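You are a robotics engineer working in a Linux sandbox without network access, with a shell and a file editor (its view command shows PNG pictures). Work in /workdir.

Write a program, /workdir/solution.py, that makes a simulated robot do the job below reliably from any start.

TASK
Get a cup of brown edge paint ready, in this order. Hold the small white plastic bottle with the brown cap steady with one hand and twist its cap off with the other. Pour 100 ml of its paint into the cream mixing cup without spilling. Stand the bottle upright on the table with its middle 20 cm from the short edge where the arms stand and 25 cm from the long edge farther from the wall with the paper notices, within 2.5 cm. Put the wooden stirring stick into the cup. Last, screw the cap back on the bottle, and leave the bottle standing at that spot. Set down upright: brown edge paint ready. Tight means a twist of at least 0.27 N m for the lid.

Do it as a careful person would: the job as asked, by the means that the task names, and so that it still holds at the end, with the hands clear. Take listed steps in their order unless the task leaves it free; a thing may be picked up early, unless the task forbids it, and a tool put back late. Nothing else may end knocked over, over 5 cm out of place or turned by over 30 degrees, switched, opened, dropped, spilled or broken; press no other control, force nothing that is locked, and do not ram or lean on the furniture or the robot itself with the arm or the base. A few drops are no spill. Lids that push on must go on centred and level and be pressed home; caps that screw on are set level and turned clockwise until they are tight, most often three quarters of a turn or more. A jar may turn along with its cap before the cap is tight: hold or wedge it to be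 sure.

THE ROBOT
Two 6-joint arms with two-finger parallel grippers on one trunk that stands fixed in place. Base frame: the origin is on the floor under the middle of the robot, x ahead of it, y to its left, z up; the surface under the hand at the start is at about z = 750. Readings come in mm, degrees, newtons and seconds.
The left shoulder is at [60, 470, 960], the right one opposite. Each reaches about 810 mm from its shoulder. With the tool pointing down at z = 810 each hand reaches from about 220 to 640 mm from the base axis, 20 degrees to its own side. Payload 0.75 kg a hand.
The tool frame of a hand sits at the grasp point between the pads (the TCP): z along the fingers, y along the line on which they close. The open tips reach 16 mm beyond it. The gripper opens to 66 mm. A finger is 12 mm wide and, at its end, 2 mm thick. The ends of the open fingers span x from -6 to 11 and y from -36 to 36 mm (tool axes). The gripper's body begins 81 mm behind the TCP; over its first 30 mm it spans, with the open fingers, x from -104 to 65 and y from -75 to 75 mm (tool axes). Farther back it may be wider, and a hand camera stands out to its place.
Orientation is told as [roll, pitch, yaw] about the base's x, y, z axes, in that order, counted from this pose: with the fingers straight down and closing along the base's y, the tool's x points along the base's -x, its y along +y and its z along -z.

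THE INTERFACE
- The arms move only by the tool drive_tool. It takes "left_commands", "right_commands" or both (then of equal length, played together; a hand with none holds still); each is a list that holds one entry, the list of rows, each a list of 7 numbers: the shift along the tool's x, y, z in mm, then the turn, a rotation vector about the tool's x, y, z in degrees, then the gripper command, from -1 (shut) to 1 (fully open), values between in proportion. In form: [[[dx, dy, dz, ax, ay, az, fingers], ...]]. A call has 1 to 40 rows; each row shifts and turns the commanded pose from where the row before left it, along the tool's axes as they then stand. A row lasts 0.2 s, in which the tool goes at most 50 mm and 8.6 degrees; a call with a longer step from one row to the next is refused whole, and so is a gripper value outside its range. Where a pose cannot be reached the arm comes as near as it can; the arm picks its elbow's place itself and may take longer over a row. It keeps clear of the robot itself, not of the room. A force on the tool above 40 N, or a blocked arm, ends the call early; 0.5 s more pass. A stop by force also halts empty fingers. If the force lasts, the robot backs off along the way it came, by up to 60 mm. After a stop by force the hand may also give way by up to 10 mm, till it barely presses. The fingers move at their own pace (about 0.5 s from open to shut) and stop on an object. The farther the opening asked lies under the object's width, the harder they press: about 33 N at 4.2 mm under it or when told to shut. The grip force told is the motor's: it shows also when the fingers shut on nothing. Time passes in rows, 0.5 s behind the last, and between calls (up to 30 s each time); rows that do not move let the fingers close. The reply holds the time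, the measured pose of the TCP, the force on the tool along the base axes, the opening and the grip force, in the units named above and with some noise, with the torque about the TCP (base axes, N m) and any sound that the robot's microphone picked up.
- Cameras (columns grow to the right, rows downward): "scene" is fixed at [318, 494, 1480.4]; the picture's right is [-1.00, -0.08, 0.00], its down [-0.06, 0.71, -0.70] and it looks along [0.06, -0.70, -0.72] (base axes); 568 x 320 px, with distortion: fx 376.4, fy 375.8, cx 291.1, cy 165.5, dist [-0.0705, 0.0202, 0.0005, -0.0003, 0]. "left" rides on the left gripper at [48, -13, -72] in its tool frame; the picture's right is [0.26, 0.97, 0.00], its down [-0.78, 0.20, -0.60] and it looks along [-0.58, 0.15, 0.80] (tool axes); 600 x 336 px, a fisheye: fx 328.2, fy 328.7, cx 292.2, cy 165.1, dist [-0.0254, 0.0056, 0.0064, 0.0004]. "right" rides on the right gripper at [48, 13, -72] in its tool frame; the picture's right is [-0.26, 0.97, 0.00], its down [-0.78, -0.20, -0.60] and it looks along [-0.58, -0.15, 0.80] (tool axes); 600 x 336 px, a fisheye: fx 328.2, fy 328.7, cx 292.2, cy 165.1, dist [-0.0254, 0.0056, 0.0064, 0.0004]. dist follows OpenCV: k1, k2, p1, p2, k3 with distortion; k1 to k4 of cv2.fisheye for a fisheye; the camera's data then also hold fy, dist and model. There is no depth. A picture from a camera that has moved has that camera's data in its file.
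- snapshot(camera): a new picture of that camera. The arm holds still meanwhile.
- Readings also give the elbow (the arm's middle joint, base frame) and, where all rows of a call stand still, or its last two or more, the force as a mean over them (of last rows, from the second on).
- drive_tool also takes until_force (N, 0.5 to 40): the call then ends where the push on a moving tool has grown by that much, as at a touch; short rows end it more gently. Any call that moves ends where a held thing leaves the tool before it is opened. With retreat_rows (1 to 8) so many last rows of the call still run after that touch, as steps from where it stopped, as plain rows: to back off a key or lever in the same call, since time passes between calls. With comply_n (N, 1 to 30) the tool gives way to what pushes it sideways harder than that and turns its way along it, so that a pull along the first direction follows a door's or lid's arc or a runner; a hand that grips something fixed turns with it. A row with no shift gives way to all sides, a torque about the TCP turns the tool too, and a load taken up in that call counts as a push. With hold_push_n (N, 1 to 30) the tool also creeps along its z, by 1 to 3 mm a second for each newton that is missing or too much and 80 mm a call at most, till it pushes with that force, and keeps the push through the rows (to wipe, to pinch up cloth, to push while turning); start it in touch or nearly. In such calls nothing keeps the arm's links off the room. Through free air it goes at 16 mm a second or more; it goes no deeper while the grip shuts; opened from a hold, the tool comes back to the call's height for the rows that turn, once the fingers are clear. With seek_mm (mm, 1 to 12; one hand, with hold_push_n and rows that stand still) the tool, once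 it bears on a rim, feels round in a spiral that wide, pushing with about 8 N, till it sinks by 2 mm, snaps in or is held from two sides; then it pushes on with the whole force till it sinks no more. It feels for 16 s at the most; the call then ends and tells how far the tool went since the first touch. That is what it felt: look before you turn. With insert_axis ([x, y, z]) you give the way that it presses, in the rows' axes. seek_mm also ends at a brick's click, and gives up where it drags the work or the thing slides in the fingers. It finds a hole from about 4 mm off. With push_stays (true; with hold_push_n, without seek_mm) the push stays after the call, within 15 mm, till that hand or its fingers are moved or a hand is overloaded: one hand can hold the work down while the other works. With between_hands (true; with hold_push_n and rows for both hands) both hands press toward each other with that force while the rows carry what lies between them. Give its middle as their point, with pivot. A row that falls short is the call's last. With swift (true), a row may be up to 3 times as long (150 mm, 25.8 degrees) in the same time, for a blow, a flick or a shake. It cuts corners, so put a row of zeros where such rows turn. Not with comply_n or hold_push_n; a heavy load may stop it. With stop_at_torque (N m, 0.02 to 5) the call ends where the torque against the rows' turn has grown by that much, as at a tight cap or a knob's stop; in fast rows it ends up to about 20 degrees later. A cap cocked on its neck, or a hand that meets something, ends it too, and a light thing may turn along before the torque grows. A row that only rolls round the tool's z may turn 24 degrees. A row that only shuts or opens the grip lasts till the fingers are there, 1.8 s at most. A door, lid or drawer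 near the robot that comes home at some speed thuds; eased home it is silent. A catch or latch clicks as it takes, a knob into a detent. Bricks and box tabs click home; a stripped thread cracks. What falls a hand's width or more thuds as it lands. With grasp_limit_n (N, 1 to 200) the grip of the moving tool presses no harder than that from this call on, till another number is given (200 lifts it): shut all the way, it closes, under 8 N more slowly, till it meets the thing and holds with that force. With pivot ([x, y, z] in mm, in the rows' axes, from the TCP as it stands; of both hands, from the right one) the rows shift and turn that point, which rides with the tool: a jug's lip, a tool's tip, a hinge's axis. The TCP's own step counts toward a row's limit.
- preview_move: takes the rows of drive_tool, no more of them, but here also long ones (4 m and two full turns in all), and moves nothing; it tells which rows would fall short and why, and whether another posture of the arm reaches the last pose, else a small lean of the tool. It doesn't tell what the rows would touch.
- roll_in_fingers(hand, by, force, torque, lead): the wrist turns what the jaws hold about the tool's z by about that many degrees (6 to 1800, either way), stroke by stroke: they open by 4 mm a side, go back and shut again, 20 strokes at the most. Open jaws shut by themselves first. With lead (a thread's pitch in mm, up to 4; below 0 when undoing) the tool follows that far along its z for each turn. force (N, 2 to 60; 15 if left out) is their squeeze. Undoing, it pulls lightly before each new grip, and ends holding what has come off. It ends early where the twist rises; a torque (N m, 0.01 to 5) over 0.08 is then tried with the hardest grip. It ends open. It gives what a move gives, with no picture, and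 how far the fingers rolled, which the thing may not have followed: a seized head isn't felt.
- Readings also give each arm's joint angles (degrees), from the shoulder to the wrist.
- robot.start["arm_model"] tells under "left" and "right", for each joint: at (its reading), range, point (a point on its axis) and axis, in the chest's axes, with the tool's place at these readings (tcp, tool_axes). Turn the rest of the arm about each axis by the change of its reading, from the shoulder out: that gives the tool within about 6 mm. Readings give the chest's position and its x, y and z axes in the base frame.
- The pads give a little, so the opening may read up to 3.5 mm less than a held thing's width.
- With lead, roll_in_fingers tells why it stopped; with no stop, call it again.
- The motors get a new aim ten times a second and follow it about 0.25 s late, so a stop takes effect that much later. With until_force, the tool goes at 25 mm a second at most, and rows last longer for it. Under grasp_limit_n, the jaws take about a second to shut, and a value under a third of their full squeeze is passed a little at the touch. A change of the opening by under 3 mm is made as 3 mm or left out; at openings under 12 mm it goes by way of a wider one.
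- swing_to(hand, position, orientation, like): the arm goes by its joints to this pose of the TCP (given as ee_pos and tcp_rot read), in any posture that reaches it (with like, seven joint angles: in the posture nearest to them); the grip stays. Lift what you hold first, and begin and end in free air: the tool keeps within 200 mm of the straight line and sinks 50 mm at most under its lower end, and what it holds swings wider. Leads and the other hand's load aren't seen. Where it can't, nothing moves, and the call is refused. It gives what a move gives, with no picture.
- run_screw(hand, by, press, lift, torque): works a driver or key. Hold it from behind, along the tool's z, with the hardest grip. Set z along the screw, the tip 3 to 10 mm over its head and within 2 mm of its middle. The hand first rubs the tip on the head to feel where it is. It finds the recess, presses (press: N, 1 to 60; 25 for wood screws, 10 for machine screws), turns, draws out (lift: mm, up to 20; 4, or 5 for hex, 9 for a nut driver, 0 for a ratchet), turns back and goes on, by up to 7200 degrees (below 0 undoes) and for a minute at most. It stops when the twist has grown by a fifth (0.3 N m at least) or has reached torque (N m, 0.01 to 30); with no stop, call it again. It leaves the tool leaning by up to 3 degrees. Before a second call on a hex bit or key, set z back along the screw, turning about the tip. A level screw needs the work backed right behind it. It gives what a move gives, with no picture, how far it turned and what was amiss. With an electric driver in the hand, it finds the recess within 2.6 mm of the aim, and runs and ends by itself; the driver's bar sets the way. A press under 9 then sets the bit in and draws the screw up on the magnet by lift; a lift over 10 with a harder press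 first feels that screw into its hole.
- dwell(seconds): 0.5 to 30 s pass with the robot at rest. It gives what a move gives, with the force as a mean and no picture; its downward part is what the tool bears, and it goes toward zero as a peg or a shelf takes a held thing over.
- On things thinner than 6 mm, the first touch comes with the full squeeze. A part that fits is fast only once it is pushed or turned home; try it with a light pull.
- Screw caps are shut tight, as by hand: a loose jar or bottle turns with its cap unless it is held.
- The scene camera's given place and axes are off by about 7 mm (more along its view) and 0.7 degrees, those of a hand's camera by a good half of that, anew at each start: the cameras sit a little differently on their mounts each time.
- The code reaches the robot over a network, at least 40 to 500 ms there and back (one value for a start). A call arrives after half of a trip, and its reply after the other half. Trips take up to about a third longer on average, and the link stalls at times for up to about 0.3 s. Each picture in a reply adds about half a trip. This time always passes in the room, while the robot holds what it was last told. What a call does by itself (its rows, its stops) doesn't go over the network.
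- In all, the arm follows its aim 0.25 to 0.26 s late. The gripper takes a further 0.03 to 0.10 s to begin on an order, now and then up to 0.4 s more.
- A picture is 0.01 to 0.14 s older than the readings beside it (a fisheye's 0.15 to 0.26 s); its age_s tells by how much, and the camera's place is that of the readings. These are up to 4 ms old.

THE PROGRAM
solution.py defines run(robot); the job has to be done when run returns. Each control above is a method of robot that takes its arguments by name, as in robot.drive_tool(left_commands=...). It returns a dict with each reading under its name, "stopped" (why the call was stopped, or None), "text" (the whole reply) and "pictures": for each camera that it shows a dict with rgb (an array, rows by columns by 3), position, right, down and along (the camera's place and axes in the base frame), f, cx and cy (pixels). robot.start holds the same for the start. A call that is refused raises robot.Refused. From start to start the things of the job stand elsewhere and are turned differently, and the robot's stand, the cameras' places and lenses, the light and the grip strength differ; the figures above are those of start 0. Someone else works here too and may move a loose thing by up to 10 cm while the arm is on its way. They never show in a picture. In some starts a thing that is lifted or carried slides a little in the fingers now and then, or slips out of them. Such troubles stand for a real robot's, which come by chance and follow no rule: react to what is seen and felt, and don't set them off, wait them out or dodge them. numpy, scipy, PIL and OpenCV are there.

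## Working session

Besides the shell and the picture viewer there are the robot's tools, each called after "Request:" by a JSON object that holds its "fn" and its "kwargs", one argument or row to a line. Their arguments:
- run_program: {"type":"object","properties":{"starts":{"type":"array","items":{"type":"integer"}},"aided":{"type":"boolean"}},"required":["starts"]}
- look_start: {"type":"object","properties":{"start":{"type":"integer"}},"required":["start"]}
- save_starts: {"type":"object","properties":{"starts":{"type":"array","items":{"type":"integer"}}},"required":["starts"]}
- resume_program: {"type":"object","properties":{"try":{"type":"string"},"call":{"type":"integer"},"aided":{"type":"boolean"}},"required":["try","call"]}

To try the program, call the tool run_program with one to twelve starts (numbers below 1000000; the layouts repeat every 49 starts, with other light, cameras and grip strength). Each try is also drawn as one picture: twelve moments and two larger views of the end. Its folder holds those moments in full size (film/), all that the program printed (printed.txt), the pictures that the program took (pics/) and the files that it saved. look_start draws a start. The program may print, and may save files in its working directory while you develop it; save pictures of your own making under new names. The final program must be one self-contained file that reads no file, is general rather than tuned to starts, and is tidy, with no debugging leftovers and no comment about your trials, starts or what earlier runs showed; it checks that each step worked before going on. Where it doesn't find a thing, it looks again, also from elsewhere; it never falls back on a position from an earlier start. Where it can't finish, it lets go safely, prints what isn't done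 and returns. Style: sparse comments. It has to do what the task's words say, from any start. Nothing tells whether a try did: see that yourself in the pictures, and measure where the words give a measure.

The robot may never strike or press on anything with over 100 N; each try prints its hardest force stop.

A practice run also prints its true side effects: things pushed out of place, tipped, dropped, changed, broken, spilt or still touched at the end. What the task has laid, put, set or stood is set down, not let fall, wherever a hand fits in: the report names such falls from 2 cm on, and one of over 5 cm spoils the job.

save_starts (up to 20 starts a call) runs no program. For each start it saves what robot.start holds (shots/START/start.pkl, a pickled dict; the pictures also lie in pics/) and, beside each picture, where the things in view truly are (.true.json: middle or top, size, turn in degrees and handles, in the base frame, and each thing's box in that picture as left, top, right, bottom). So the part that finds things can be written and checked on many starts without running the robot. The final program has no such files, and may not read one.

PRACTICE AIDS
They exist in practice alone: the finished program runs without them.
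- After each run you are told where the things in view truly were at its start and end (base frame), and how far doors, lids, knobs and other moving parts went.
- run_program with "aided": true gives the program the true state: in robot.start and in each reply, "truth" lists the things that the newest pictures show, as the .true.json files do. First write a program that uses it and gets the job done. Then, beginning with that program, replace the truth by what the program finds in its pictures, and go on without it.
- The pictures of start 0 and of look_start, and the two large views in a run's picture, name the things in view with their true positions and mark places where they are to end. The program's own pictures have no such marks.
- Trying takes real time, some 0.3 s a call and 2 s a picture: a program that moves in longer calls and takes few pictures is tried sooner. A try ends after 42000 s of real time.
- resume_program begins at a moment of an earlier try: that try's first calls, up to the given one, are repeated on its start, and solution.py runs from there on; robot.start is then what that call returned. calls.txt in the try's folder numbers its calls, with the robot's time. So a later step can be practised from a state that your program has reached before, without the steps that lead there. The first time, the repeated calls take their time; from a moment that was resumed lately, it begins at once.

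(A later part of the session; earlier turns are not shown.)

```bash
cd /workdir; sed -n 291,503p dev/steps.py
```

```text
        return False

    def unscrew(self):
        arm = self.right
        for _ in range(4):
            note("cap width", arm.width)  #D
            if not 28 < arm.width < 36:
                raise Stuck("the cap is not between the fingers")
            stopped = self.roll(-166 - arm.goal[5])
            arm.relax()
            if not stopped and self.pull_cap():
                return
            self.shift_grip(160 - arm.goal[5])
        raise Stuck("the cap does not come off")

    def uncap(self):
        arm = self.right
        self.hold_bottle()
        if self.capped:
            self.reach_cap((0,), 160)
            arm.grip(0)
            arm.holds, arm.up, arm.load = "thread", UP @ arm.R, np.array([[*(self.mouth + CAP_SEAT * UP - arm.p) @ arm.R, 19]])
            self.unscrew()
            self.back_off(arm, 40)
            if not self.sight_bottle(arm, 10):
                raise Stuck("the bottle does not look open")

    def pour_pose(self, R, tilt, high):
        """The left hand's pose with the bottle, upright at R, tilted to the hand's left and its lip so high over the cup."""
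        ahead = unit(R[:, 2] * [1, 1, 0])
        out, turn = np.cross(UP, ahead), rot(-tilt * ahead)
        lip = self.cup + np.interp(tilt, [0, 30, 45, 55, 70], [-85, -55, -32, -12, 2]) * out - 6 * ahead + high * UP
        return lip - 13 * turn @ out - turn @ R @ self.left.mouth, turn @ R

    def pour_heights(self, R):
        """For each tilt, the lowest height of the lip at which bottle and hand stay clear of the cup."""
        balls, heights = np.vstack([hand_balls(self.left.width, 1), self.left.load]), []
        for tilt in TILTS:
            high, margin = np.interp(tilt, [0, 60, 90], [90, 40, 16]), np.interp(tilt, [45, 62], [15, 9])
            while post_gap(placed(balls, *self.pour_pose(R, tilt, high)), self.cup, 35) < margin:
                high += 2
            heights.append(high)
        return np.maximum.accumulate(heights[::-1])[::-1]

    def plan_pour(self):
        """The way to the cup, the pose and heights for pouring, and a posture from which the right hand sees the paint rise."""
        left, right = self.left, self.right
        level, ways, mask = self.upright(left), [], self.field(right)
        heights = self.pour_heights(level)
        for turn in range(-100, 101, 5):
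            R = rz(turn) @ level
            poses = [self.pour_pose(R, *at) for at in zip(TILTS, heights)]
            carries = [(*carry, None) for carry in self.carries(left, poses[0][0] + R @ left.mouth, turn)]
            carry = self.rank(left, carries, start=left.goal, touching=("arm", "table"))
            pour = carry and self.rank(left, [(0.05 * abs(turn), poses, None)], start=carry[1][-1], touching=("arm", "table", "cup"))
            if pour:
                ways.append((carry[0] + pour[0], carry[1], pour[1], R))
        for cost, carry, pour, R in sorted(ways, key=lambda way: way[0])[::3]:
            sweep = np.vstack([left.balls(q) for q in carry[::3] + pour[::2]])
            watch = self.rank(right, self.pour_views(mask, pour[-4]), need=18, other=sweep)
            if watch:
                note("pour way", heights.round(), round(cost), round(watch[0]), round(self.last_gap), watch[2], pour[-4].round(), watch[1][0].round())  #D
                return carry, R, heights, watch[1][0]
        raise Stuck("there is no way to pour and watch")

    def pour_views(self, mask, q):
        left, right = self.left, self.right
        (p, R), balls = left.fk(q), left.balls(q)
        for azimuth, (distance, rise) in itertools.product(range(165, 360, 15), ((210, 59), (250, 59), (300, 58), (340, 52), (400, 50))):
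            eye = self.cup + distance * rz(azimuth) @ ry(-rise)[:, 0]
            cup = Lathe(self.cup, UP, eye)
            line, rim = cup.arc(30, -47, 1.9, 4.4, 15)[0], cup_outline(cup)[0][::3]
            neck = bottle_outline(Lathe(p + R @ left.mouth, R @ left.up, eye), False)[0][:50:3]
            P = np.vstack([line, rim, neck])
            clear = np.r_[in_sight(eye, P[:-len(neck)], balls), in_sight(eye, neck, balls[:-len(left.load)])]
            weight = np.r_[np.full(len(line), 5), np.full(len(rim) + len(neck), 2)]
            if clear[:len(line)].sum() < 11:
                continue
            for at, turned in self.viewpoints(right, self.cup, [distance], [rise], [azimuth], ((-0.33, -0.3), (-0.6, -0.3))):
                seen = clear & mask.sees((P - at) @ turned)
                yield weight @ ~seen + 0.15 * (distance - 210), [(at, turned)], (azimuth, distance, int(weight @ ~seen))

    def watch(self, rim):
        """From the right hand: the cup, the bottle's mouth if it shows, and the millilitres in the cup if they do."""
        left, view = self.left, self.look("right")
        mouth, axis = rim[0] + left.p + left.R @ left.mouth - self.cup, between(UP, rim[1]) @ left.R @ left.up
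        found = find_bottle(view, grid(mouth, [18, 18, 9], 3), 3, False, axis)
        if found and found.share > 0.6:
            # The height is better known from the arm than from the apparent size.
            ray = found[0] - view.eye
            mouth, axis = found[0] + 0.6 * ray * (mouth[2] - found[0][2]) / ray[2], found[1]
        else:
            found = None
        view.hide_balls(bottle_balls(mouth, axis) + [0, 0, 0, 1])
        x, _, share, _ = fit(view, lambda x: cup_outline(Lathe(x[:3], lean(rim[1], x[3:]), view.eye)), [*rim[0], 0, 0], [3, 3, 1, 0.3, 0.3], (4, 2, 2))
        level = paint_level(view, x[:3], lean(rim[1], x[3:])) if share > 0.55 else None
        note("watch", view.rgb.shape[0] * 0, (x[:3] - rim[0]).round(1), round(share, 2), found and found.share, np.array(paint_level.last))  #D
        return found and between(rim[1], UP) @ (mouth - x[:3]), level and millilitres(level)

    def bring_to_cup(self):
        """Place the right hand to watch the cup, and carry the bottle next to it."""
        self.cup_moved()
        for _ in range(4):
            carry, R, heights, q = self.plan_pour()
            self.travel(self.right, q)
            self.right.relax()
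            view, aimed = self.look("right"), self.cup
            view.hide_balls(self.left.balls())
            rim = self.spot_cup(view, self.cup, 130)
            note("rim", rim and (rim[0], np.degrees(rim[1][:2]), self.cup, rim.share))  #D
            if not rim:
                self.find_again("cup", self.right)
            elif norm(self.cup - aimed) < 10:
                self.check(self.left, self.left.follow(carry, speed=16, turn=4))
                self.look("left")  #D
                return R, heights, rim
        raise Stuck("the cup does not stay in sight")

    def tilt_to(self, R, heights, tilt, **how):
        arm = self.left
        now = math.degrees(math.acos(min(1, (arm.fk(arm.goal)[1] @ arm.up)[2])))
        poses = [self.pour_pose(R, t, np.interp(t, TILTS, heights)) for t in np.linspace(now, tilt, int(abs(tilt - now) / 5) + 2)[1:]]
        path = next(arm.traces(poses, arm.goal), None)
        self.check(arm, arm.follow(path, **how) if path else "out of reach")

    def approach_cup(self, R, heights, rim):
        """Tilt the bottle till its lip is over the cup, short of pouring; gives the tilt and the millilitres in the cup."""
        arm = self.left
        for tilt in (30, 45, 52):
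            self.tilt_to(R, heights, tilt, speed=12, turn=4)
            arm.settle(2.0)
            offset, poured = self.watch(rim)
            if offset is not None:
                note("cup from lip", arm.p + arm.R @ arm.mouth - offset - self.cup)  #D
                self.cup = arm.p + arm.R @ arm.mouth - offset
        if poured is None:
            raise Stuck("the inside of the cup is not in sight")
        return tilt, poured

    def dose(self, R, heights, rim, tilt, poured):
        """Tilt on as the paint rises, till nearly enough has run; gives the tilt and the millilitres last seen."""
        arm, blind = self.left, 0
        history = [(arm.reply["clock"], poured)]
        while True:
            earlier = history[max(0, len(history) - 3)]
            flow = (poured - earlier[1]) / max(history[-1][0] - earlier[0], 1)
            note("pour", arm.reply["clock"], round(tilt, 1), round(poured, 1), round(flow, 1))  #D
            if poured + 0.7 * flow + 1.5 >= DOSE or blind > 1 or (tilt >= TILTS[-1] and flow < 0.2) or len(history) > 150:
                return tilt, poured
            # The paint is thick: what it has yet to give at this tilt is some seconds' flow.
            more = np.clip(0.45 * (DOSE - poured - 2.5 * flow), 2, 11)
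            tilt = min(tilt + 3, np.interp(more - np.interp(tilt, *HELD_ML), -HELD_ML[1], HELD_ML[0]))
            self.tilt_to(R, heights, tilt, speed=12, turn=4)
            offset, seen = self.watch(rim)
            if offset is not None:
                self.cup[:2] += 0.4 * np.clip(arm.p + arm.R @ arm.mouth - offset - self.cup, -6, 6)[:2]
            blind = blind + 1 if seen is None else 0
            poured = max(poured - 2, seen or 0)
            history.append((arm.reply["clock"], poured))

    def pour(self):
        if not self.left.holds:
            self.take_bottle()
        R, heights, rim = self.bring_to_cup()
        try:
            tilt, poured = self.approach_cup(R, heights, rim)
            for _ in range(4):
                tilt, poured = self.dose(R, heights, rim, tilt, poured)
                self.tilt_to(R, heights, max(tilt - 22, 50), speed=25, turn=8)
                self.left.call("dwell", seconds=3)
                seen = [ml for ml in (self.watch(rim)[1] for _ in range(3)) if ml is not None]
                note("poured", seen)  #D
                if not seen:
                    raise Stuck("the paint in the cup is not in sight")
                poured = np.median(seen)
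                if poured > DOSE - 4 or tilt >= TILTS[-1]:
                    break
                tilt -= 3
                self.tilt_to(R, heights, tilt, speed=12, turn=4)
        finally:
            self.tilt_to(R, heights, 0, speed=14, turn=4)
        if abs(poured - DOSE) > 10:
            self.faults.append(f"the cup holds about {poured:.0f} ml instead of {DOSE:.0f}")

    def off_spot(self):
        return norm((self.mouth - self.spot())[:2])

    def set_down(self, place):
        """Stand the bottle at place with the left hand, let go and see where it stands."""
        arm = self.left
        if norm((self.mouth - place)[:2]) > 9 or self.bottle_lifted():
            self.carry(arm, place)
        else:
            self.press_down(arm, 6, 30)
        self.let_go(arm)
        if not self.sight_bottle(arm, 36):
            self.find_again("bottle", arm)
        note("spot", place, self.mouth)  #D

    def stand_bottle(self):
        self.park(self.right)
        self.cup_moved()
        if self.hindrance(self.cup) > 150:
            if self.left.holds:
                self.set_down(self.work_spot())
            self.make_room()
        for allowed in (13, 13, 16, 20):
            if not self.left.holds:
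                if self.off_spot() < allowed:
                    return
                self.take_bottle()
            self.set_down(self.spot())
        raise Stuck("the bottle does not stay at its spot")
```

```bash
cd /workdir; cat dev/finish.py; cat dev/q10.py
```

```text
    def stick_grasps(self, stick):
        for end, roll, slant in itertools.product((0, 180), (0, 180), (0, 15, 30, 45)):
            R = aim(stick[2] + end, 90 - slant, roll)
            tip = np.r_[stick[:2], TABLE] - STICK_GRIP * rz(stick[2] + end)[:, 0] - R @ [-2 if roll else 8, 0, 16.5]
            yield 0.3 * abs(slant - 25) + 0.15 * roll, [(tip + high * UP, R) for high in (90, 60, 30, 0, -6)], (end, roll, slant)

    def stick_grasp(self, stick):
        return self.rank(self.left, self.stick_grasps(stick), need=6, width=32, touching=("table",))

    def rakes(self):
        """Ways to draw the stick sideways with both fingertips, to where it can be taken."""
        for side, length in itertools.product((90, -90), (25, 40, 60, 80, 110)):
            out = rz(self.stick[2] + side)[:, 0]
            after = np.r_[(self.stick - length * out)[:2], self.stick[2]]
            points, grasp = stick_outline(after)[0], self.stick_grasp(after)
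            free = min(np.linalg.norm((points - thing)[:, :2], axis=1).min() for thing in (self.cup, self.mouth)) > 42
            overhang = 1 - self.on_table(points, 0, 600).mean()
            for lean, roll in itertools.product((5, 12, 20, 28, 36), (0, 180)) if grasp and free and overhang < 0.38 else ():
                R = aim(self.stick[2] + side, 90 - lean, roll)
                tip = np.r_[self.stick[:2], TABLE] - R @ [-2 if roll else 8, 0, 16.5]
                places = [(20, 70), (20, 10), (20, -4), (8 - length, -4), (14 - length, 20), (14 - length, 70)]
                yield grasp[0] + 0.2 * length + 0.3 * lean + 60 * overhang, [(tip + far * out + high * UP, R) for far, high in places], out * (length + 12)

    def rake(self):
        arm = self.left
        arm.grip(60)
        path, draw = self.plan(arm, self.rakes(), "the stick", need=5, touching=("table",))
        self.travel(arm, path[0])
        self.check(arm, arm.go(*arm.fk(path[1]), speed=10, settle=1.0))
        if self.press_down(arm, 13, 28):
            self.check(arm, arm.go(arm.p - draw - 1.5 * UP, least=0.4, speed=4, free=False))
            note("raked", arm.p, arm.force)  #D
            arm.relax()
        self.check(arm, arm.go(arm.p + 6 * unit(draw) + 70 * UP, least=0.4, speed=8, free=False))
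        self.find_again("stick", arm)

    def sight_stick(self, arm, reach):
        heading = self.stick[2]
        found = self.spot_stick(self.look(arm.name), self.stick, reach + 100)
        self.stick[2] = heading + wrap(2 * (self.stick[2] - heading)) / 2
        note("stick", found, self.stick, np.array(find_stick.share))  #D
        return found

    def pinch_stick(self, way):
        """From over the stick, go down round its end, grip and lift; tells whether the hand has it."""
        arm = self.left
        for stage, high in ((2, 0), (3, 10)):
            p, R = next(poses for _, poses, tag in self.stick_grasps(self.stick) if tag == way)[stage]
            self.check(arm, arm.go(p + high * UP, R, speed=10, settle=1.0))
            if stage == 2 and not self.sight_stick(arm, 20):
                break
        else:
            if self.press_down(arm, 13, 28):
                self.check(arm, arm.go(arm.p - 1.5 * UP, least=0, speed=4, free=False))
                arm.grip(0)
                note("stick width", arm.width, arm.force, arm.p - p)  #D
                along = rz(self.stick[2] + way[0])[:, 0]
                arm.tip, arm.along = (np.array([*self.stick[:2], arm.p[2] - p[2] + TABLE + 2]) + 75 * along - arm.p) @ arm.R, along @ arm.R
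                arm.up = UP @ arm.R
                if 9 < arm.width < 17 and not arm.go(arm.fk(arm.goal)[0] + 70 * UP, speed=8, free=False) and arm.width > 9:
                    arm.holds, arm.load = "stick", chain(arm.tip - 7 * arm.along, arm.tip - 143 * arm.along, [8] * 10)
                    return True
        arm.grip(32)
        self.check(arm, arm.go([*arm.p[:2], TABLE + 110], least=0.4, speed=12, free=False))
        return False

    def take_stick(self):
        arm = self.left
        note("stick", self.stick)  #D
        for _ in range(7):
            grasp = self.stick_grasp(self.stick)
            if not grasp:
                self.rake()
                continue
            note("plan", "the stick", round(grasp[0]), "gap", round(self.last_gap), grasp[2])  #D
            arm.grip(32)
            self.travel(arm, grasp[1][0])
            aimed = self.stick.copy()
            if self.sight_stick(arm, 110):
                if norm(self.stick - aimed) > 25:
                    continue
                if self.pinch_stick(grasp[2]):
                    return
            self.find_again("stick", arm)
        raise Stuck("the stick could not be picked up")

    def insertions(self):
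        arm = self.left
        for azimuth, slope, spin in itertools.product(range(0, 360, 30), (8, 16), range(0, 360, 15)):
            out = rz(azimuth)[:, 0]
            down = rz(azimuth) @ ry(slope) @ -UP
            R = rot(spin * down) @ between(arm.along, down)
            tip = self.cup - slope / 2 * out - (CUP - CUP_FLOOR - 5) * UP
            nearness = out @ unit((self.mouth - self.cup) * [1, 1, 0]) + out @ unit((self.left.shoulder - self.mouth) * [1, 1, 0]) / 2
            poses = [(tip - R @ arm.tip + high * UP, R) for high in (125, 80, 40, 0)]
            yield 8 * nearness - 0.3 * slope + 12, poses, (R, tip - self.cup, out)

    def over_cup(self):
        """Hold the stick over the cup, once that is seen to stand where it was aimed at."""
        arm = self.left
        self.cup_moved()
        for _ in range(4):
            path, way = self.plan(arm, self.insertions(), "the cup", need=5, load=arm.load[-3:])
            self.travel(arm, path[0])
            moved = self.cup_moved()
            if moved is None:
                poses = self.viewpoints(self.right, self.cup, (260, 330), (35, 50), range(180, 360, 20), ((-0.33, -0.3),))
                moved = self.cup_moved(self.peer(self.right, poses, cup_outline(Lathe(self.cup, UP, self.right.shoulder))[0][::3]))
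                self.park(self.right)
            if not moved:
                return way
        raise Stuck("the cup does not stay in its place")

    def dip_stick(self):
        arm = self.left
        R, tip, out = self.over_cup()
        self.look("left")  #D
        self.check(arm, arm.go(self.cup + tip - R @ arm.tip + 105 * UP, R, speed=8, settle=2.0))
        self.check(arm, arm.go(self.cup + tip - R @ arm.tip, speed=8))
        self.look("left")  #D
        arm.relax()
        arm.grip(24, rows=3)
        arm.grip(50, rows=3)
        arm.holds, arm.load, self.handle = None, NOTHING, self.cup + 40 * out + 36 * UP
        p = arm.fk(arm.goal)[0]
        self.check(arm, arm.go(p - 35 * R[:, 2], least=0.6, speed=6))
        self.check(arm, arm.go(p - 50 * R[:, 2] + 50 * UP, least=0, speed=12))
        arm.grip(66)

    def sight_handle(self, view):
        cup = find_cup(view, grid(self.cup, [32, 32, 8 * view.fisheye], 4), 4)
        top = cup and find_handle(view, cup.place)
        note("handle", cup and cup.place, top, cup and find_handle.score)  #D
        if top is not None:
            self.handle = self.cup + top - cup.place
        return top is not None

    def put_stick_in(self):
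        arm = self.left
        if not arm.holds and self.scan(self.spot_stick, arm):
            self.handle = None
            self.take_stick()
        if arm.holds:
            self.dip_stick()
        if not self.sight_handle(self.look("left")) and not self.scan(self.sight_handle, arm):
            raise Stuck("the stick is not seen in the cup")

    def cap_in_hand(self):
        """The held cap's middle and its upward axis, in the tool frame."""
        arm, view = self.right, self.look("right", cap=True)

        def outline(x):
            lathe = Lathe(arm.p + arm.R @ x[:3], arm.R @ lean(-UP, x[3:]), view.eye)
            return join(cap_outline(lathe), lathe.near_arc(16.4, -8, 26, DARK_IN, 0.8))

        found = fit(view, outline, [*arm.load[0, :3], 0, 0], [3, 1, 3, 1.5, 1.5], (10, 5, 3, 2))
        note("cap in hand", found.x, found.share, arm.load[0, :3])  #D
        if found.share > 0.45:
            arm.load[0, :3] = found.x[:3]

    def cap_offset(self):
        """Where the held cap's opening is, from the bottle's mouth."""
        arm = self.right
        return arm.p + arm.R @ (arm.load[0, :3] + [0, 0, 8]) - self.mouth

    def cap_pose(self, R, axis, tilt, aside, high, along=0):
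        """The right hand's pose with the cap tilted about axis, its opening so far toward its low side and so high over the mouth."""
        R = rot(tilt * axis) @ R
        return self.mouth + aside * np.cross(axis, UP) + high * UP + along * axis - R @ (self.right.load[0, :3] + [0, 0, 8]), R

    def hooks(self):
        for cost, _, R in self.cap_grasps((0,), -140):
            for axis in (R[:, 0], -R[:, 0]):
                poses = [self.cap_pose(R, axis, *at) for at in ((0, 0, 60), (HOOK, 2.5, 22), (HOOK, -5, -6), (0, 0, -15))]
                yield cost - 10 * np.cross(axis, UP) @ self.left.R[:, 2], poses, (R, axis)

    def seat_cap(self):
        """Hook the tilted cap's low side over the neck, then level it; tells whether it sank on."""
        arm = self.right
        path, way = self.plan(arm, self.hooks(), "the bottle's mouth", touching=("bottle", "arm"))
        self.travel(arm, path[0])
        self.cap_in_hand()
        if not self.sight_bottle(arm, 36):
            raise Stuck("the bottle's mouth is not in sight")
        self.check(arm, arm.go(*self.cap_pose(*way, HOOK, 2.5, 22), speed=8, settle=1.0))
        self.sight_bottle(arm, 6)
        self.check(arm, arm.go(*self.cap_pose(*way, HOOK, 2.5, 8), speed=4, settle=0.7))
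        for at in ((HOOK, 2.5, -3), (HOOK, -2, -4.5, 2.5), (HOOK, -3.5, -5.5, -2.5), (HOOK, -5, -6), (0, -4, -7.5), (0, 0, -14)):
            self.check(arm, arm.go(*self.cap_pose(*way, *at), speed=2, turn=1.5, free=False))
            note("hook", self.cap_offset(), arm.force.round())  #D
        self.look("right")  #D
        return self.cap_offset()[2] < -4.5

    def tighten(self):
        """Turn the cap till it resists firmly; tells whether it went far enough for that to mean tight."""
        arm, turned, slack, twists, seat = self.right, 0, 3, [0], self.cap_offset()
        while turned < 700 and twists[-1] < TWIST and sum(twist > 0.25 for twist in twists) < 30:
            before = arm.q[5]
            if before > 160:
                arm.relax()
                if self.pull_cap():
                    return False
                self.shift_grip(-150)
                continue
            if slack < 3:
                self.roll(np.clip((TWIST + 0.06 - arm.twist) / WRIST_SPRING, 0.6, 3))
                slack = slack + 1 if abs(arm.twist) < 0.13 else 0
            elif self.roll(min(168 - before, 50), 5 if turned < 180 else 1.5, stop_at_torque=0.12):
                slack = 0
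            turned += arm.q[5] - before
            twists.append(arm.twist)
            note("twist", turned, arm.twist, self.cap_offset(), arm.reply.get("sound"))  #D
            # A cap that only lies on the rim wanders off as it turns.
            if norm((self.cap_offset() - seat)[:2]) > 8:
                return False
        self.look("right")  #D
        print(f"[{turned:.0f} {max(twists):.2f}]", end=" ")  #D
        return turned > 180 and max(twists) > 0.34

    def screw_cap(self):
        arm = self.right
        self.uncap()
        if not arm.holds:
            raise Stuck("the cap is lost")
        for _ in range(5):
            if self.seat_cap():
                arm.holds = "thread"
                if self.tighten():
                    self.capped = True
                    return
                if arm.holds == "thread":
                    self.unscrew()
            arm.relax()
            self.check(arm, arm.go(arm.p + 45 * UP, speed=6, free=False))
        raise Stuck("the cap does not take the thread")

    def leave(self):
        left, right = self.left, self.right
        if right.holds:
            self.let_go(right)
        self.park(right)
        if left.holds:
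            self.set_down(self.spot())
        self.park(left)
        for allowed in (12, 15, 20):
            if self.off_spot() < allowed:
                return
            self.carry_by_cap(self.spot())
        raise Stuck("the bottle does not stay at its spot")

    def recover(self):
        """See what the hands still hold, and draw them back unless that is the bottle."""
        left, right = self.left, self.right
        lost = [arm.holds for arm in (left, right) if arm.width < 6]
        for arm in (right, left):
            arm.relax()
            if arm.width < 6:
                arm.holds, arm.load = None, NOTHING
        if right.holds == "bottle":
            self.press_down(right, 3, 150)
            self.bottle_put(right.p + right.R @ right.mouth)
            self.let_go(right)
        if right.holds == "thread" and not (left.holds and self.pull_cap()):
            self.capped = True
            self.let_go(right)
        for arm in (right, left):
            if arm.holds == "bottle":
                continue
            if not arm.holds and arm.fingers < -0.9:
                arm.grip(min(66, arm.width + 20))
            if arm.holds and arm.p[2] < TABLE + 220:
                arm.go(arm.p + 110 * UP, least=0, speed=10, free=False)
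            elif arm.p[2] < TABLE + 220:
                self.back_off(arm, 60)
            self.park(arm)
            if not arm.holds:
                arm.grip(66)
        if "bottle" in lost:
            self.seek("bottle", left)

    def attempt(self, step):
        for self.setbacks in range(4):
            try:
                if self.setbacks:
                    self.recover()
                step()
                return True
            except Exception as trouble:
                print(f"{step.__name__}: {trouble}")
                note("TROUBLE", traceback.format_exc()[-700:])  #D
        return False

    def lay_down(self, arm):
        """Put the stick or the cap on a free part of the table."""
        level = between(arm.R @ arm.up, UP) @ arm.R
        places = [place for place in self.free_places(arm.p)[::5] if norm((place - self.mouth)[:2]) > 110][:30]
        choices = [(0, [(place + high * UP, rz(turn) @ level) for high in (100, 35, 10)], None) for place in places for turn in range(0, 360, 45)]
        path, _ = self.plan(arm, choices, "a free place", need=5, touching=("table",))
        self.travel(arm, path[0])
        self.check(arm, arm.follow(path[1:2], speed=10))
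        self.press_down(arm, 12, 45)
        self.let_go(arm)

    def give_up(self):
        with contextlib.suppress(Stuck):
            self.recover()
        if self.left.holds == "bottle":
            self.set_down(self.work_spot() if self.bottle_lifted() and self.hindrance(self.cup) > 150 else self.spot())
        for arm in self.arms.values():
            if arm.holds:
                self.lay_down(arm)
            self.park(arm)


def run(robot):
    job = Job(robot)
    steps = {job.survey: "find the bottle, the cup and the spot", job.make_room: "clear the way to the spot",
             job.uncap: "twist the cap off", job.pour: "pour 100 ml into the cup", job.stand_bottle: "stand the bottle at its spot",
             job.put_stick_in: "put the stick into the cup", job.screw_cap: "screw the cap back on", job.leave: "leave the bottle at its spot"}
    undone = list(itertools.dropwhile(job.attempt, steps))
    if undone:
        job.attempt(job.give_up)
    for fault in job.faults + [steps[step] for step in undone]:
        print("Not done:", fault)
    if not undone and not job.faults:
        print("Brown edge paint ready.")
PARTS=['motion','body','vision','shapes','plan','job']; exec(open('/workdir/dev/env.py').read())
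import io,time
class Rb: pass
class U(pickle.Unpickler):
    def find_class(s,m,n): return (lambda *a:None) if 'run_path' in m else super().find_class(m,n)
def held(run,hand='left',widths=(45,58)):
    d=rundir(run); log=loadlog(run); marks=pickle.load(open(d+'/marks.pkl','rb'))
    S=[U(io.BytesIO(m)).load() for m in marks.values()]; st=S[-1][1]
    r=Rb(); r.start=log[0][2]; arms={h:Arm(r,h) for h in('left','right')}
    for a,s in zip(arms.values(),st): a.offset=s['offset']; a.camera=s['camera']
    a=arms[hand]
    for i,(n,k,o) in sorted(log.items()):
        if 'left_ee_pos' in o:
            last=o
            for b in arms.values(): b.read(o)
        if n=='snapshot' and k['camera']==hand and widths[0]<a.width<widths[1] and last[hand+'_gripper_force']>10:
            v=View(o['pictures'][hand],hand); v.eye,v.R=a.camera; hide_hand(v,a,np.zeros(3),np.eye(3)); v.i=i
            yield v,a,{t['name'].split()[-1]:t for t in o.get('truth',[])}
def in_hand(view,mouth,up,capped):
    best=None
    for turn in(0,-8,8):
        axis=ry(turn)@up
        found=find_bottle(view,grid(mouth+(axis-up)*72,[21,2,15],[3,2,3]),3,capped,axis)
        if found and (not best or found.share>best.share): best=found
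    return best
if __name__=='__main__':
  ims=[]
  for run in sys.argv[1:]:
    ref=None
    for v,a,T in held(run):
        if 'bottle' not in T: continue
        c=(np.array(T['bottle']['centre'])-a.p)@a.R
        capped='lid' in T and norm(np.array(T['lid']['centre'])-T['bottle']['centre'])<78
        up=UP@a.R; m0=72*up-2*np.array([0,0,-1.]); t0=time.time()
        f=in_hand(v,m0,up,capped)
        print(run[4:],v.i,int(capped),'true',c.round(),T['bottle'].get('tilt'),'| fit',f and ((f.place-74*f.axis).round(),round(math.degrees(math.asin(np.cross(up,f.axis)[1]))),round(math.degrees(math.asin(f.axis[1]-up[1]))),round(f.share,2)),round(time.time()-t0,1))
        if len(ims)<6: ims.append(full(v,f and bottle_outline(Lathe(f.place,f.axis,v.eye),capped)[0]))
  mos(ims,3)
```

```bash
cd /workdir; cat dev/env.py dev/q8.py dev/q9.py dev/ed.py; ls runs | tail -12; python dev/q10.py 032_start4925 2>&1 | tail -20
```

```text
import sys; sys.path.insert(0,'/workdir/dev')
exec(''.join(open(f'/workdir/dev/{n}.py').read() for n in PARTS))
import pickle,glob,os
from lib import start,draw,truth
from mos import mos
np.set_printoptions(precision=2,suppress=True,linewidth=200)
def note(*a): pass
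def pose(o,n):
    r=o[n+'_tcp_rot']; return np.array(o[n+'_ee_pos']),rz(r[2])@ry(r[1])@rx(r[0])@DOWN
def rundir(run): return (glob.glob(f'/workdir/runs/{run}') or glob.glob(f'/workdir/runs/{run}*'))[0]
def loadlog(run):
    d=rundir(run); log=pickle.load(open(d+'/log.pkl','rb'))
    if isinstance(log,list): return dict(enumerate(log))
    for c in('scene','left','right'):
        fs=sorted(glob.glob(f'{d}/pics/*_{c}.png'),key=lambda f:int(os.path.basename(f).split('_')[0]))
        ps=[o['pictures'][c] for i,(n,k,o) in sorted(log.items()) if c in o['pictures']]
        for p,f in zip(ps[::-1],fs[::-1]): p['rgb']=cv2.imread(f)[:,:,::-1]
    return log
def views(run,first=None):
    log=loadlog(run); st=(loadlog(first) if first else log)[0][2]
    cal={n:calibrate_mount(st['pictures'][n],*pose(st,n),st[n+'_grip_width'])[:2] for n in('left','right')}; cal['scene']=((0,0,0),(0,0,0))
    out={}; last=st
    for i,(n,k,o) in sorted(log.items()):
        if 'left_ee_pos' in o: last=o
        for c in o['pictures'] if n=='snapshot' else ['scene'] if i==0 and not first else []:
            v=View(o['pictures'][c],*cal[c]); v.i=i; v.cam=c; v.last=last; v.truth={t['name']:t for t in o.get('truth',[])}; out[i]=v
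            if c!='scene':
                v.p,v.H=pose(last,c); v.w=last[c+'_grip_width']
                for sg in(1,-1): v.hide_hull(((FINGER+[0,v.w/2,0])*[1,sg,1])@v.H.T+v.p)
    return out
def zoom(v,pts,c=None,half=75,k=4,extra=None,txt=''):
    c=np.nanmean(pts,0) if c is None else c; x0=np.round(c-half).astype(int)
    im=cv2.warpAffine(v.rgb.astype(np.uint8)[:,:,::-1].copy(),np.array([[k,0,-(x0[0]-.5)*k-.5],[0,k,-(x0[1]-.5)*k-.5]],float),(int(2*half*k),)*2,flags=cv2.INTER_CUBIC)
    draw(im,pts-x0,k)
    if extra is not None: draw(im,extra-x0,k,(0,255,0))
    cv2.putText(im,txt,(4,16),0,.5,(255,0,0),2)
    return im
def full(v,red=None,green=None,k=1,txt=''):
    im=cv2.resize(v.rgb.astype(np.uint8)[:,:,::-1].copy(),None,fx=k,fy=k,interpolation=cv2.INTER_CUBIC)
    if red is not None and len(red): draw(im,v.project(red),k)
    if green is not None and len(green): draw(im,v.project(green),k,(0,255,0))
    cv2.putText(im,f'{v.i} {txt}',(4,16),0,.5,(255,0,0),2)
    return im
PARTS=['motion']; exec(open('/workdir/dev/env.py').read())
import io
class Rb: pass
class U(pickle.Unpickler):
    def find_class(s,m,n): return (lambda *a:None) if 'run_path' in m else super().find_class(m,n)
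d=rundir(sys.argv[1]); log=pickle.load(open(d+'/log.pkl','rb')); marks=pickle.load(open(d+'/marks.pkl','rb'))
st=U(io.BytesIO(list(marks.values())[-1])).load()[1]
r=Rb(); r.start=log[0][2]; arms={h:Arm(r,h) for h in('left','right')}
for a,s in zip(arms.values(),st): a.offset=s['offset']
name,h=sys.argv[4],sys.argv[5]; prev=None
for i,(n,k,o) in sorted(log.items()):
    if 'left_ee_pos' in o:
        for a in arms.values(): a.read(o)
        clock=o['clock']
    if int(sys.argv[2])<=i<=int(sys.argv[3]) and o['pictures']:
        T={t['name'].split()[-1]:t for t in o.get('truth',[])}; a=arms[h]
        if name in T:
            t=T[name]; print(i,clock,k.get('camera'),'rel',((np.array(t['centre'])-a.p)@a.R).round(),'tilt',t.get('tilt'),'hand tilt',round(math.degrees(math.acos(np.clip((a.R@st[h=="right"].get('up',UP))[2],-1,1)))),'w',a.width,'cup',T.get('cup',{}).get('centre'))
PARTS=['motion']; exec(open('/workdir/dev/env.py').read())
log=loadlog(sys.argv[1]); ims=[]
for i in map(int,sys.argv[2:]):
    while not log[i][2]['pictures']: i+=1
    im=list(log[i][2]['pictures'].values())[0]['rgb'][:,:,::-1].copy(); cv2.putText(im,str(i),(4,16),0,.5,(255,0,0),2); ims.append(cv2.resize(im,(600,336)))
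mos(ims,3)
def sub(f,a,b,n=1):
    f=f if '/' in f else f'/workdir/dev/{f}.py'
    s=open(f).read(); assert a in s,(f,a); open(f,'w').write(s.replace(a,b) if n==0 else s.replace(a,b,n))
def cut(f,a,b,new=''):
    f=f'/workdir/dev/{f}.py'; s=open(f).read(); i=s.index(a); j=s.index(b,i) if b else len(s); open(f,'w').write(s[:i]+new+s[j:])
030_start7011
030_start8029
030_start9056
031_start7
032_start4909
032_start4912
032_start4915
032_start4925
032_start4928
032_start4933
032_start4936
032_start4944
start4925 59 1 true [ 2. -4.  0.] 0 | fit (array([-7., -0.,  8.]), -7, 1, np.float64(0.62)) 0.2
start4925 106 0 true [17. -3. 11.] 8 | fit (array([14.,  0., 11.]), -7, 2, np.float64(0.74)) 0.2
start4925 181 0 true [17. -4. 10.] 7 | fit (array([16.,  0., 11.]), -6, 0, np.float64(0.7)) 0.3
start4925 214 0 true [ 2. -4. -2.] 0 | fit (array([ 1.,  0., -1.]), 0, 0, np.float64(0.78)) 0.2
start4925 219 0 true [ 1. -4. -2.] 0 | fit (array([ 0.,  0., -1.]), 0, 0, np.float64(0.81)) 0.2
start4925 308 0 true [ 1. -4. -1.] 0 | fit (array([-0.,  0., -0.]), 0, 0, np.float64(0.78)) 0.2
```

View /workdir/view/a.png

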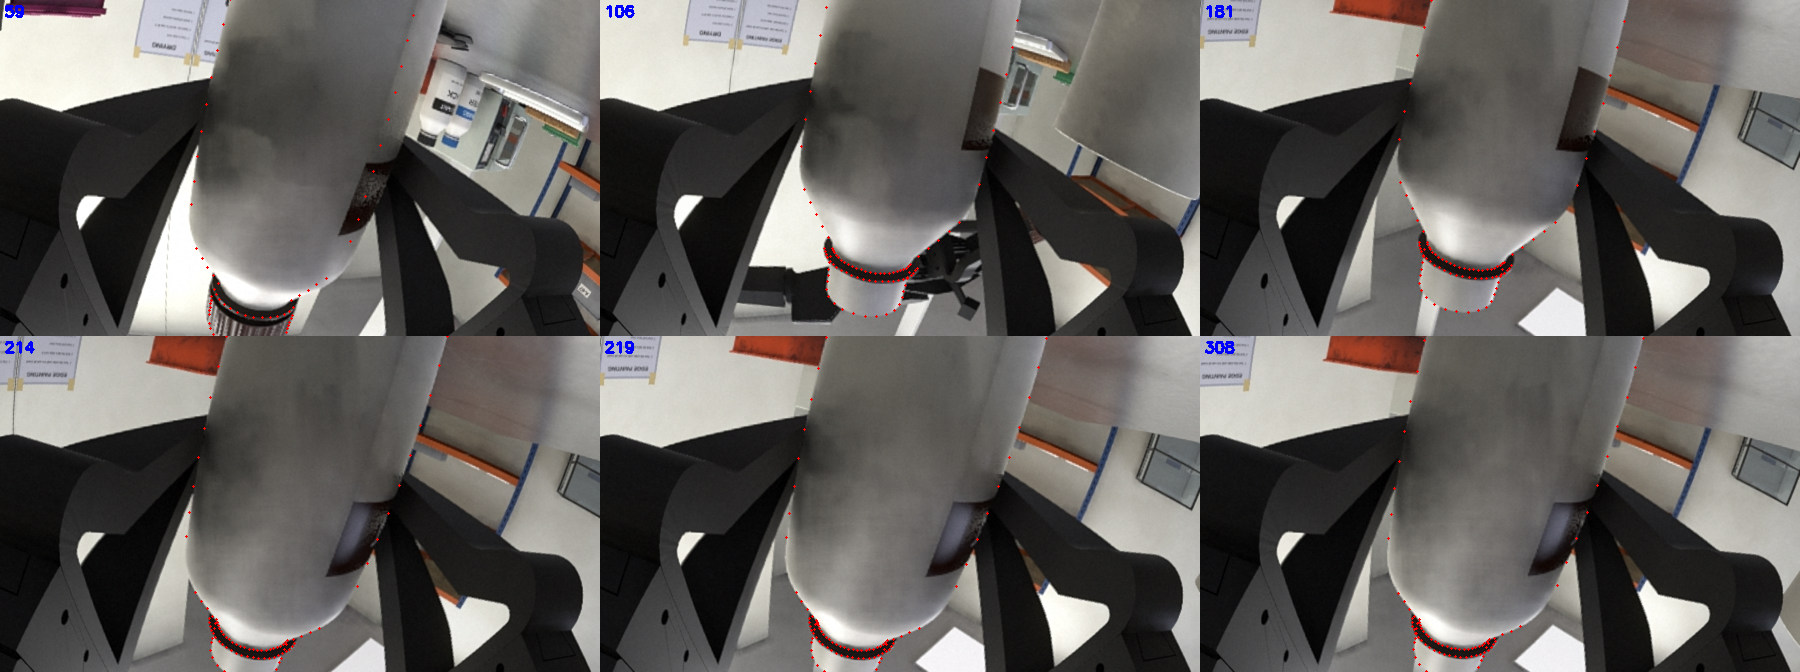

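```bash
cd /workdir; python dev/q10.py 032_start4928 032_start4933 2>&1 | tail -20
```

```text
start4928 158 1 true [ 2. -6. -2.] 0 | fit None 0.2
start4928 203 0 true [ 2. -5. -2.] 0 | fit None 0.2
start4928 292 0 true [ 3. -5. -3.] 0 | fit None 0.2
start4928 347 0 true [ 2. -6. -2.] 0 | fit (array([-5., -0.,  1.]), 0, 1, np.float64(0.5)) 0.2
start4933 128 1 true [2. 6. 3.] 0 | fit None 0.2
start4933 168 0 true [2. 5. 3.] 1 | fit None 0.2
start4933 255 0 true [ 1. -1.  5.] 0 | fit None 0.2
start4933 326 0 true [-8. -1.  6.] 0 | fit None 0.2
```

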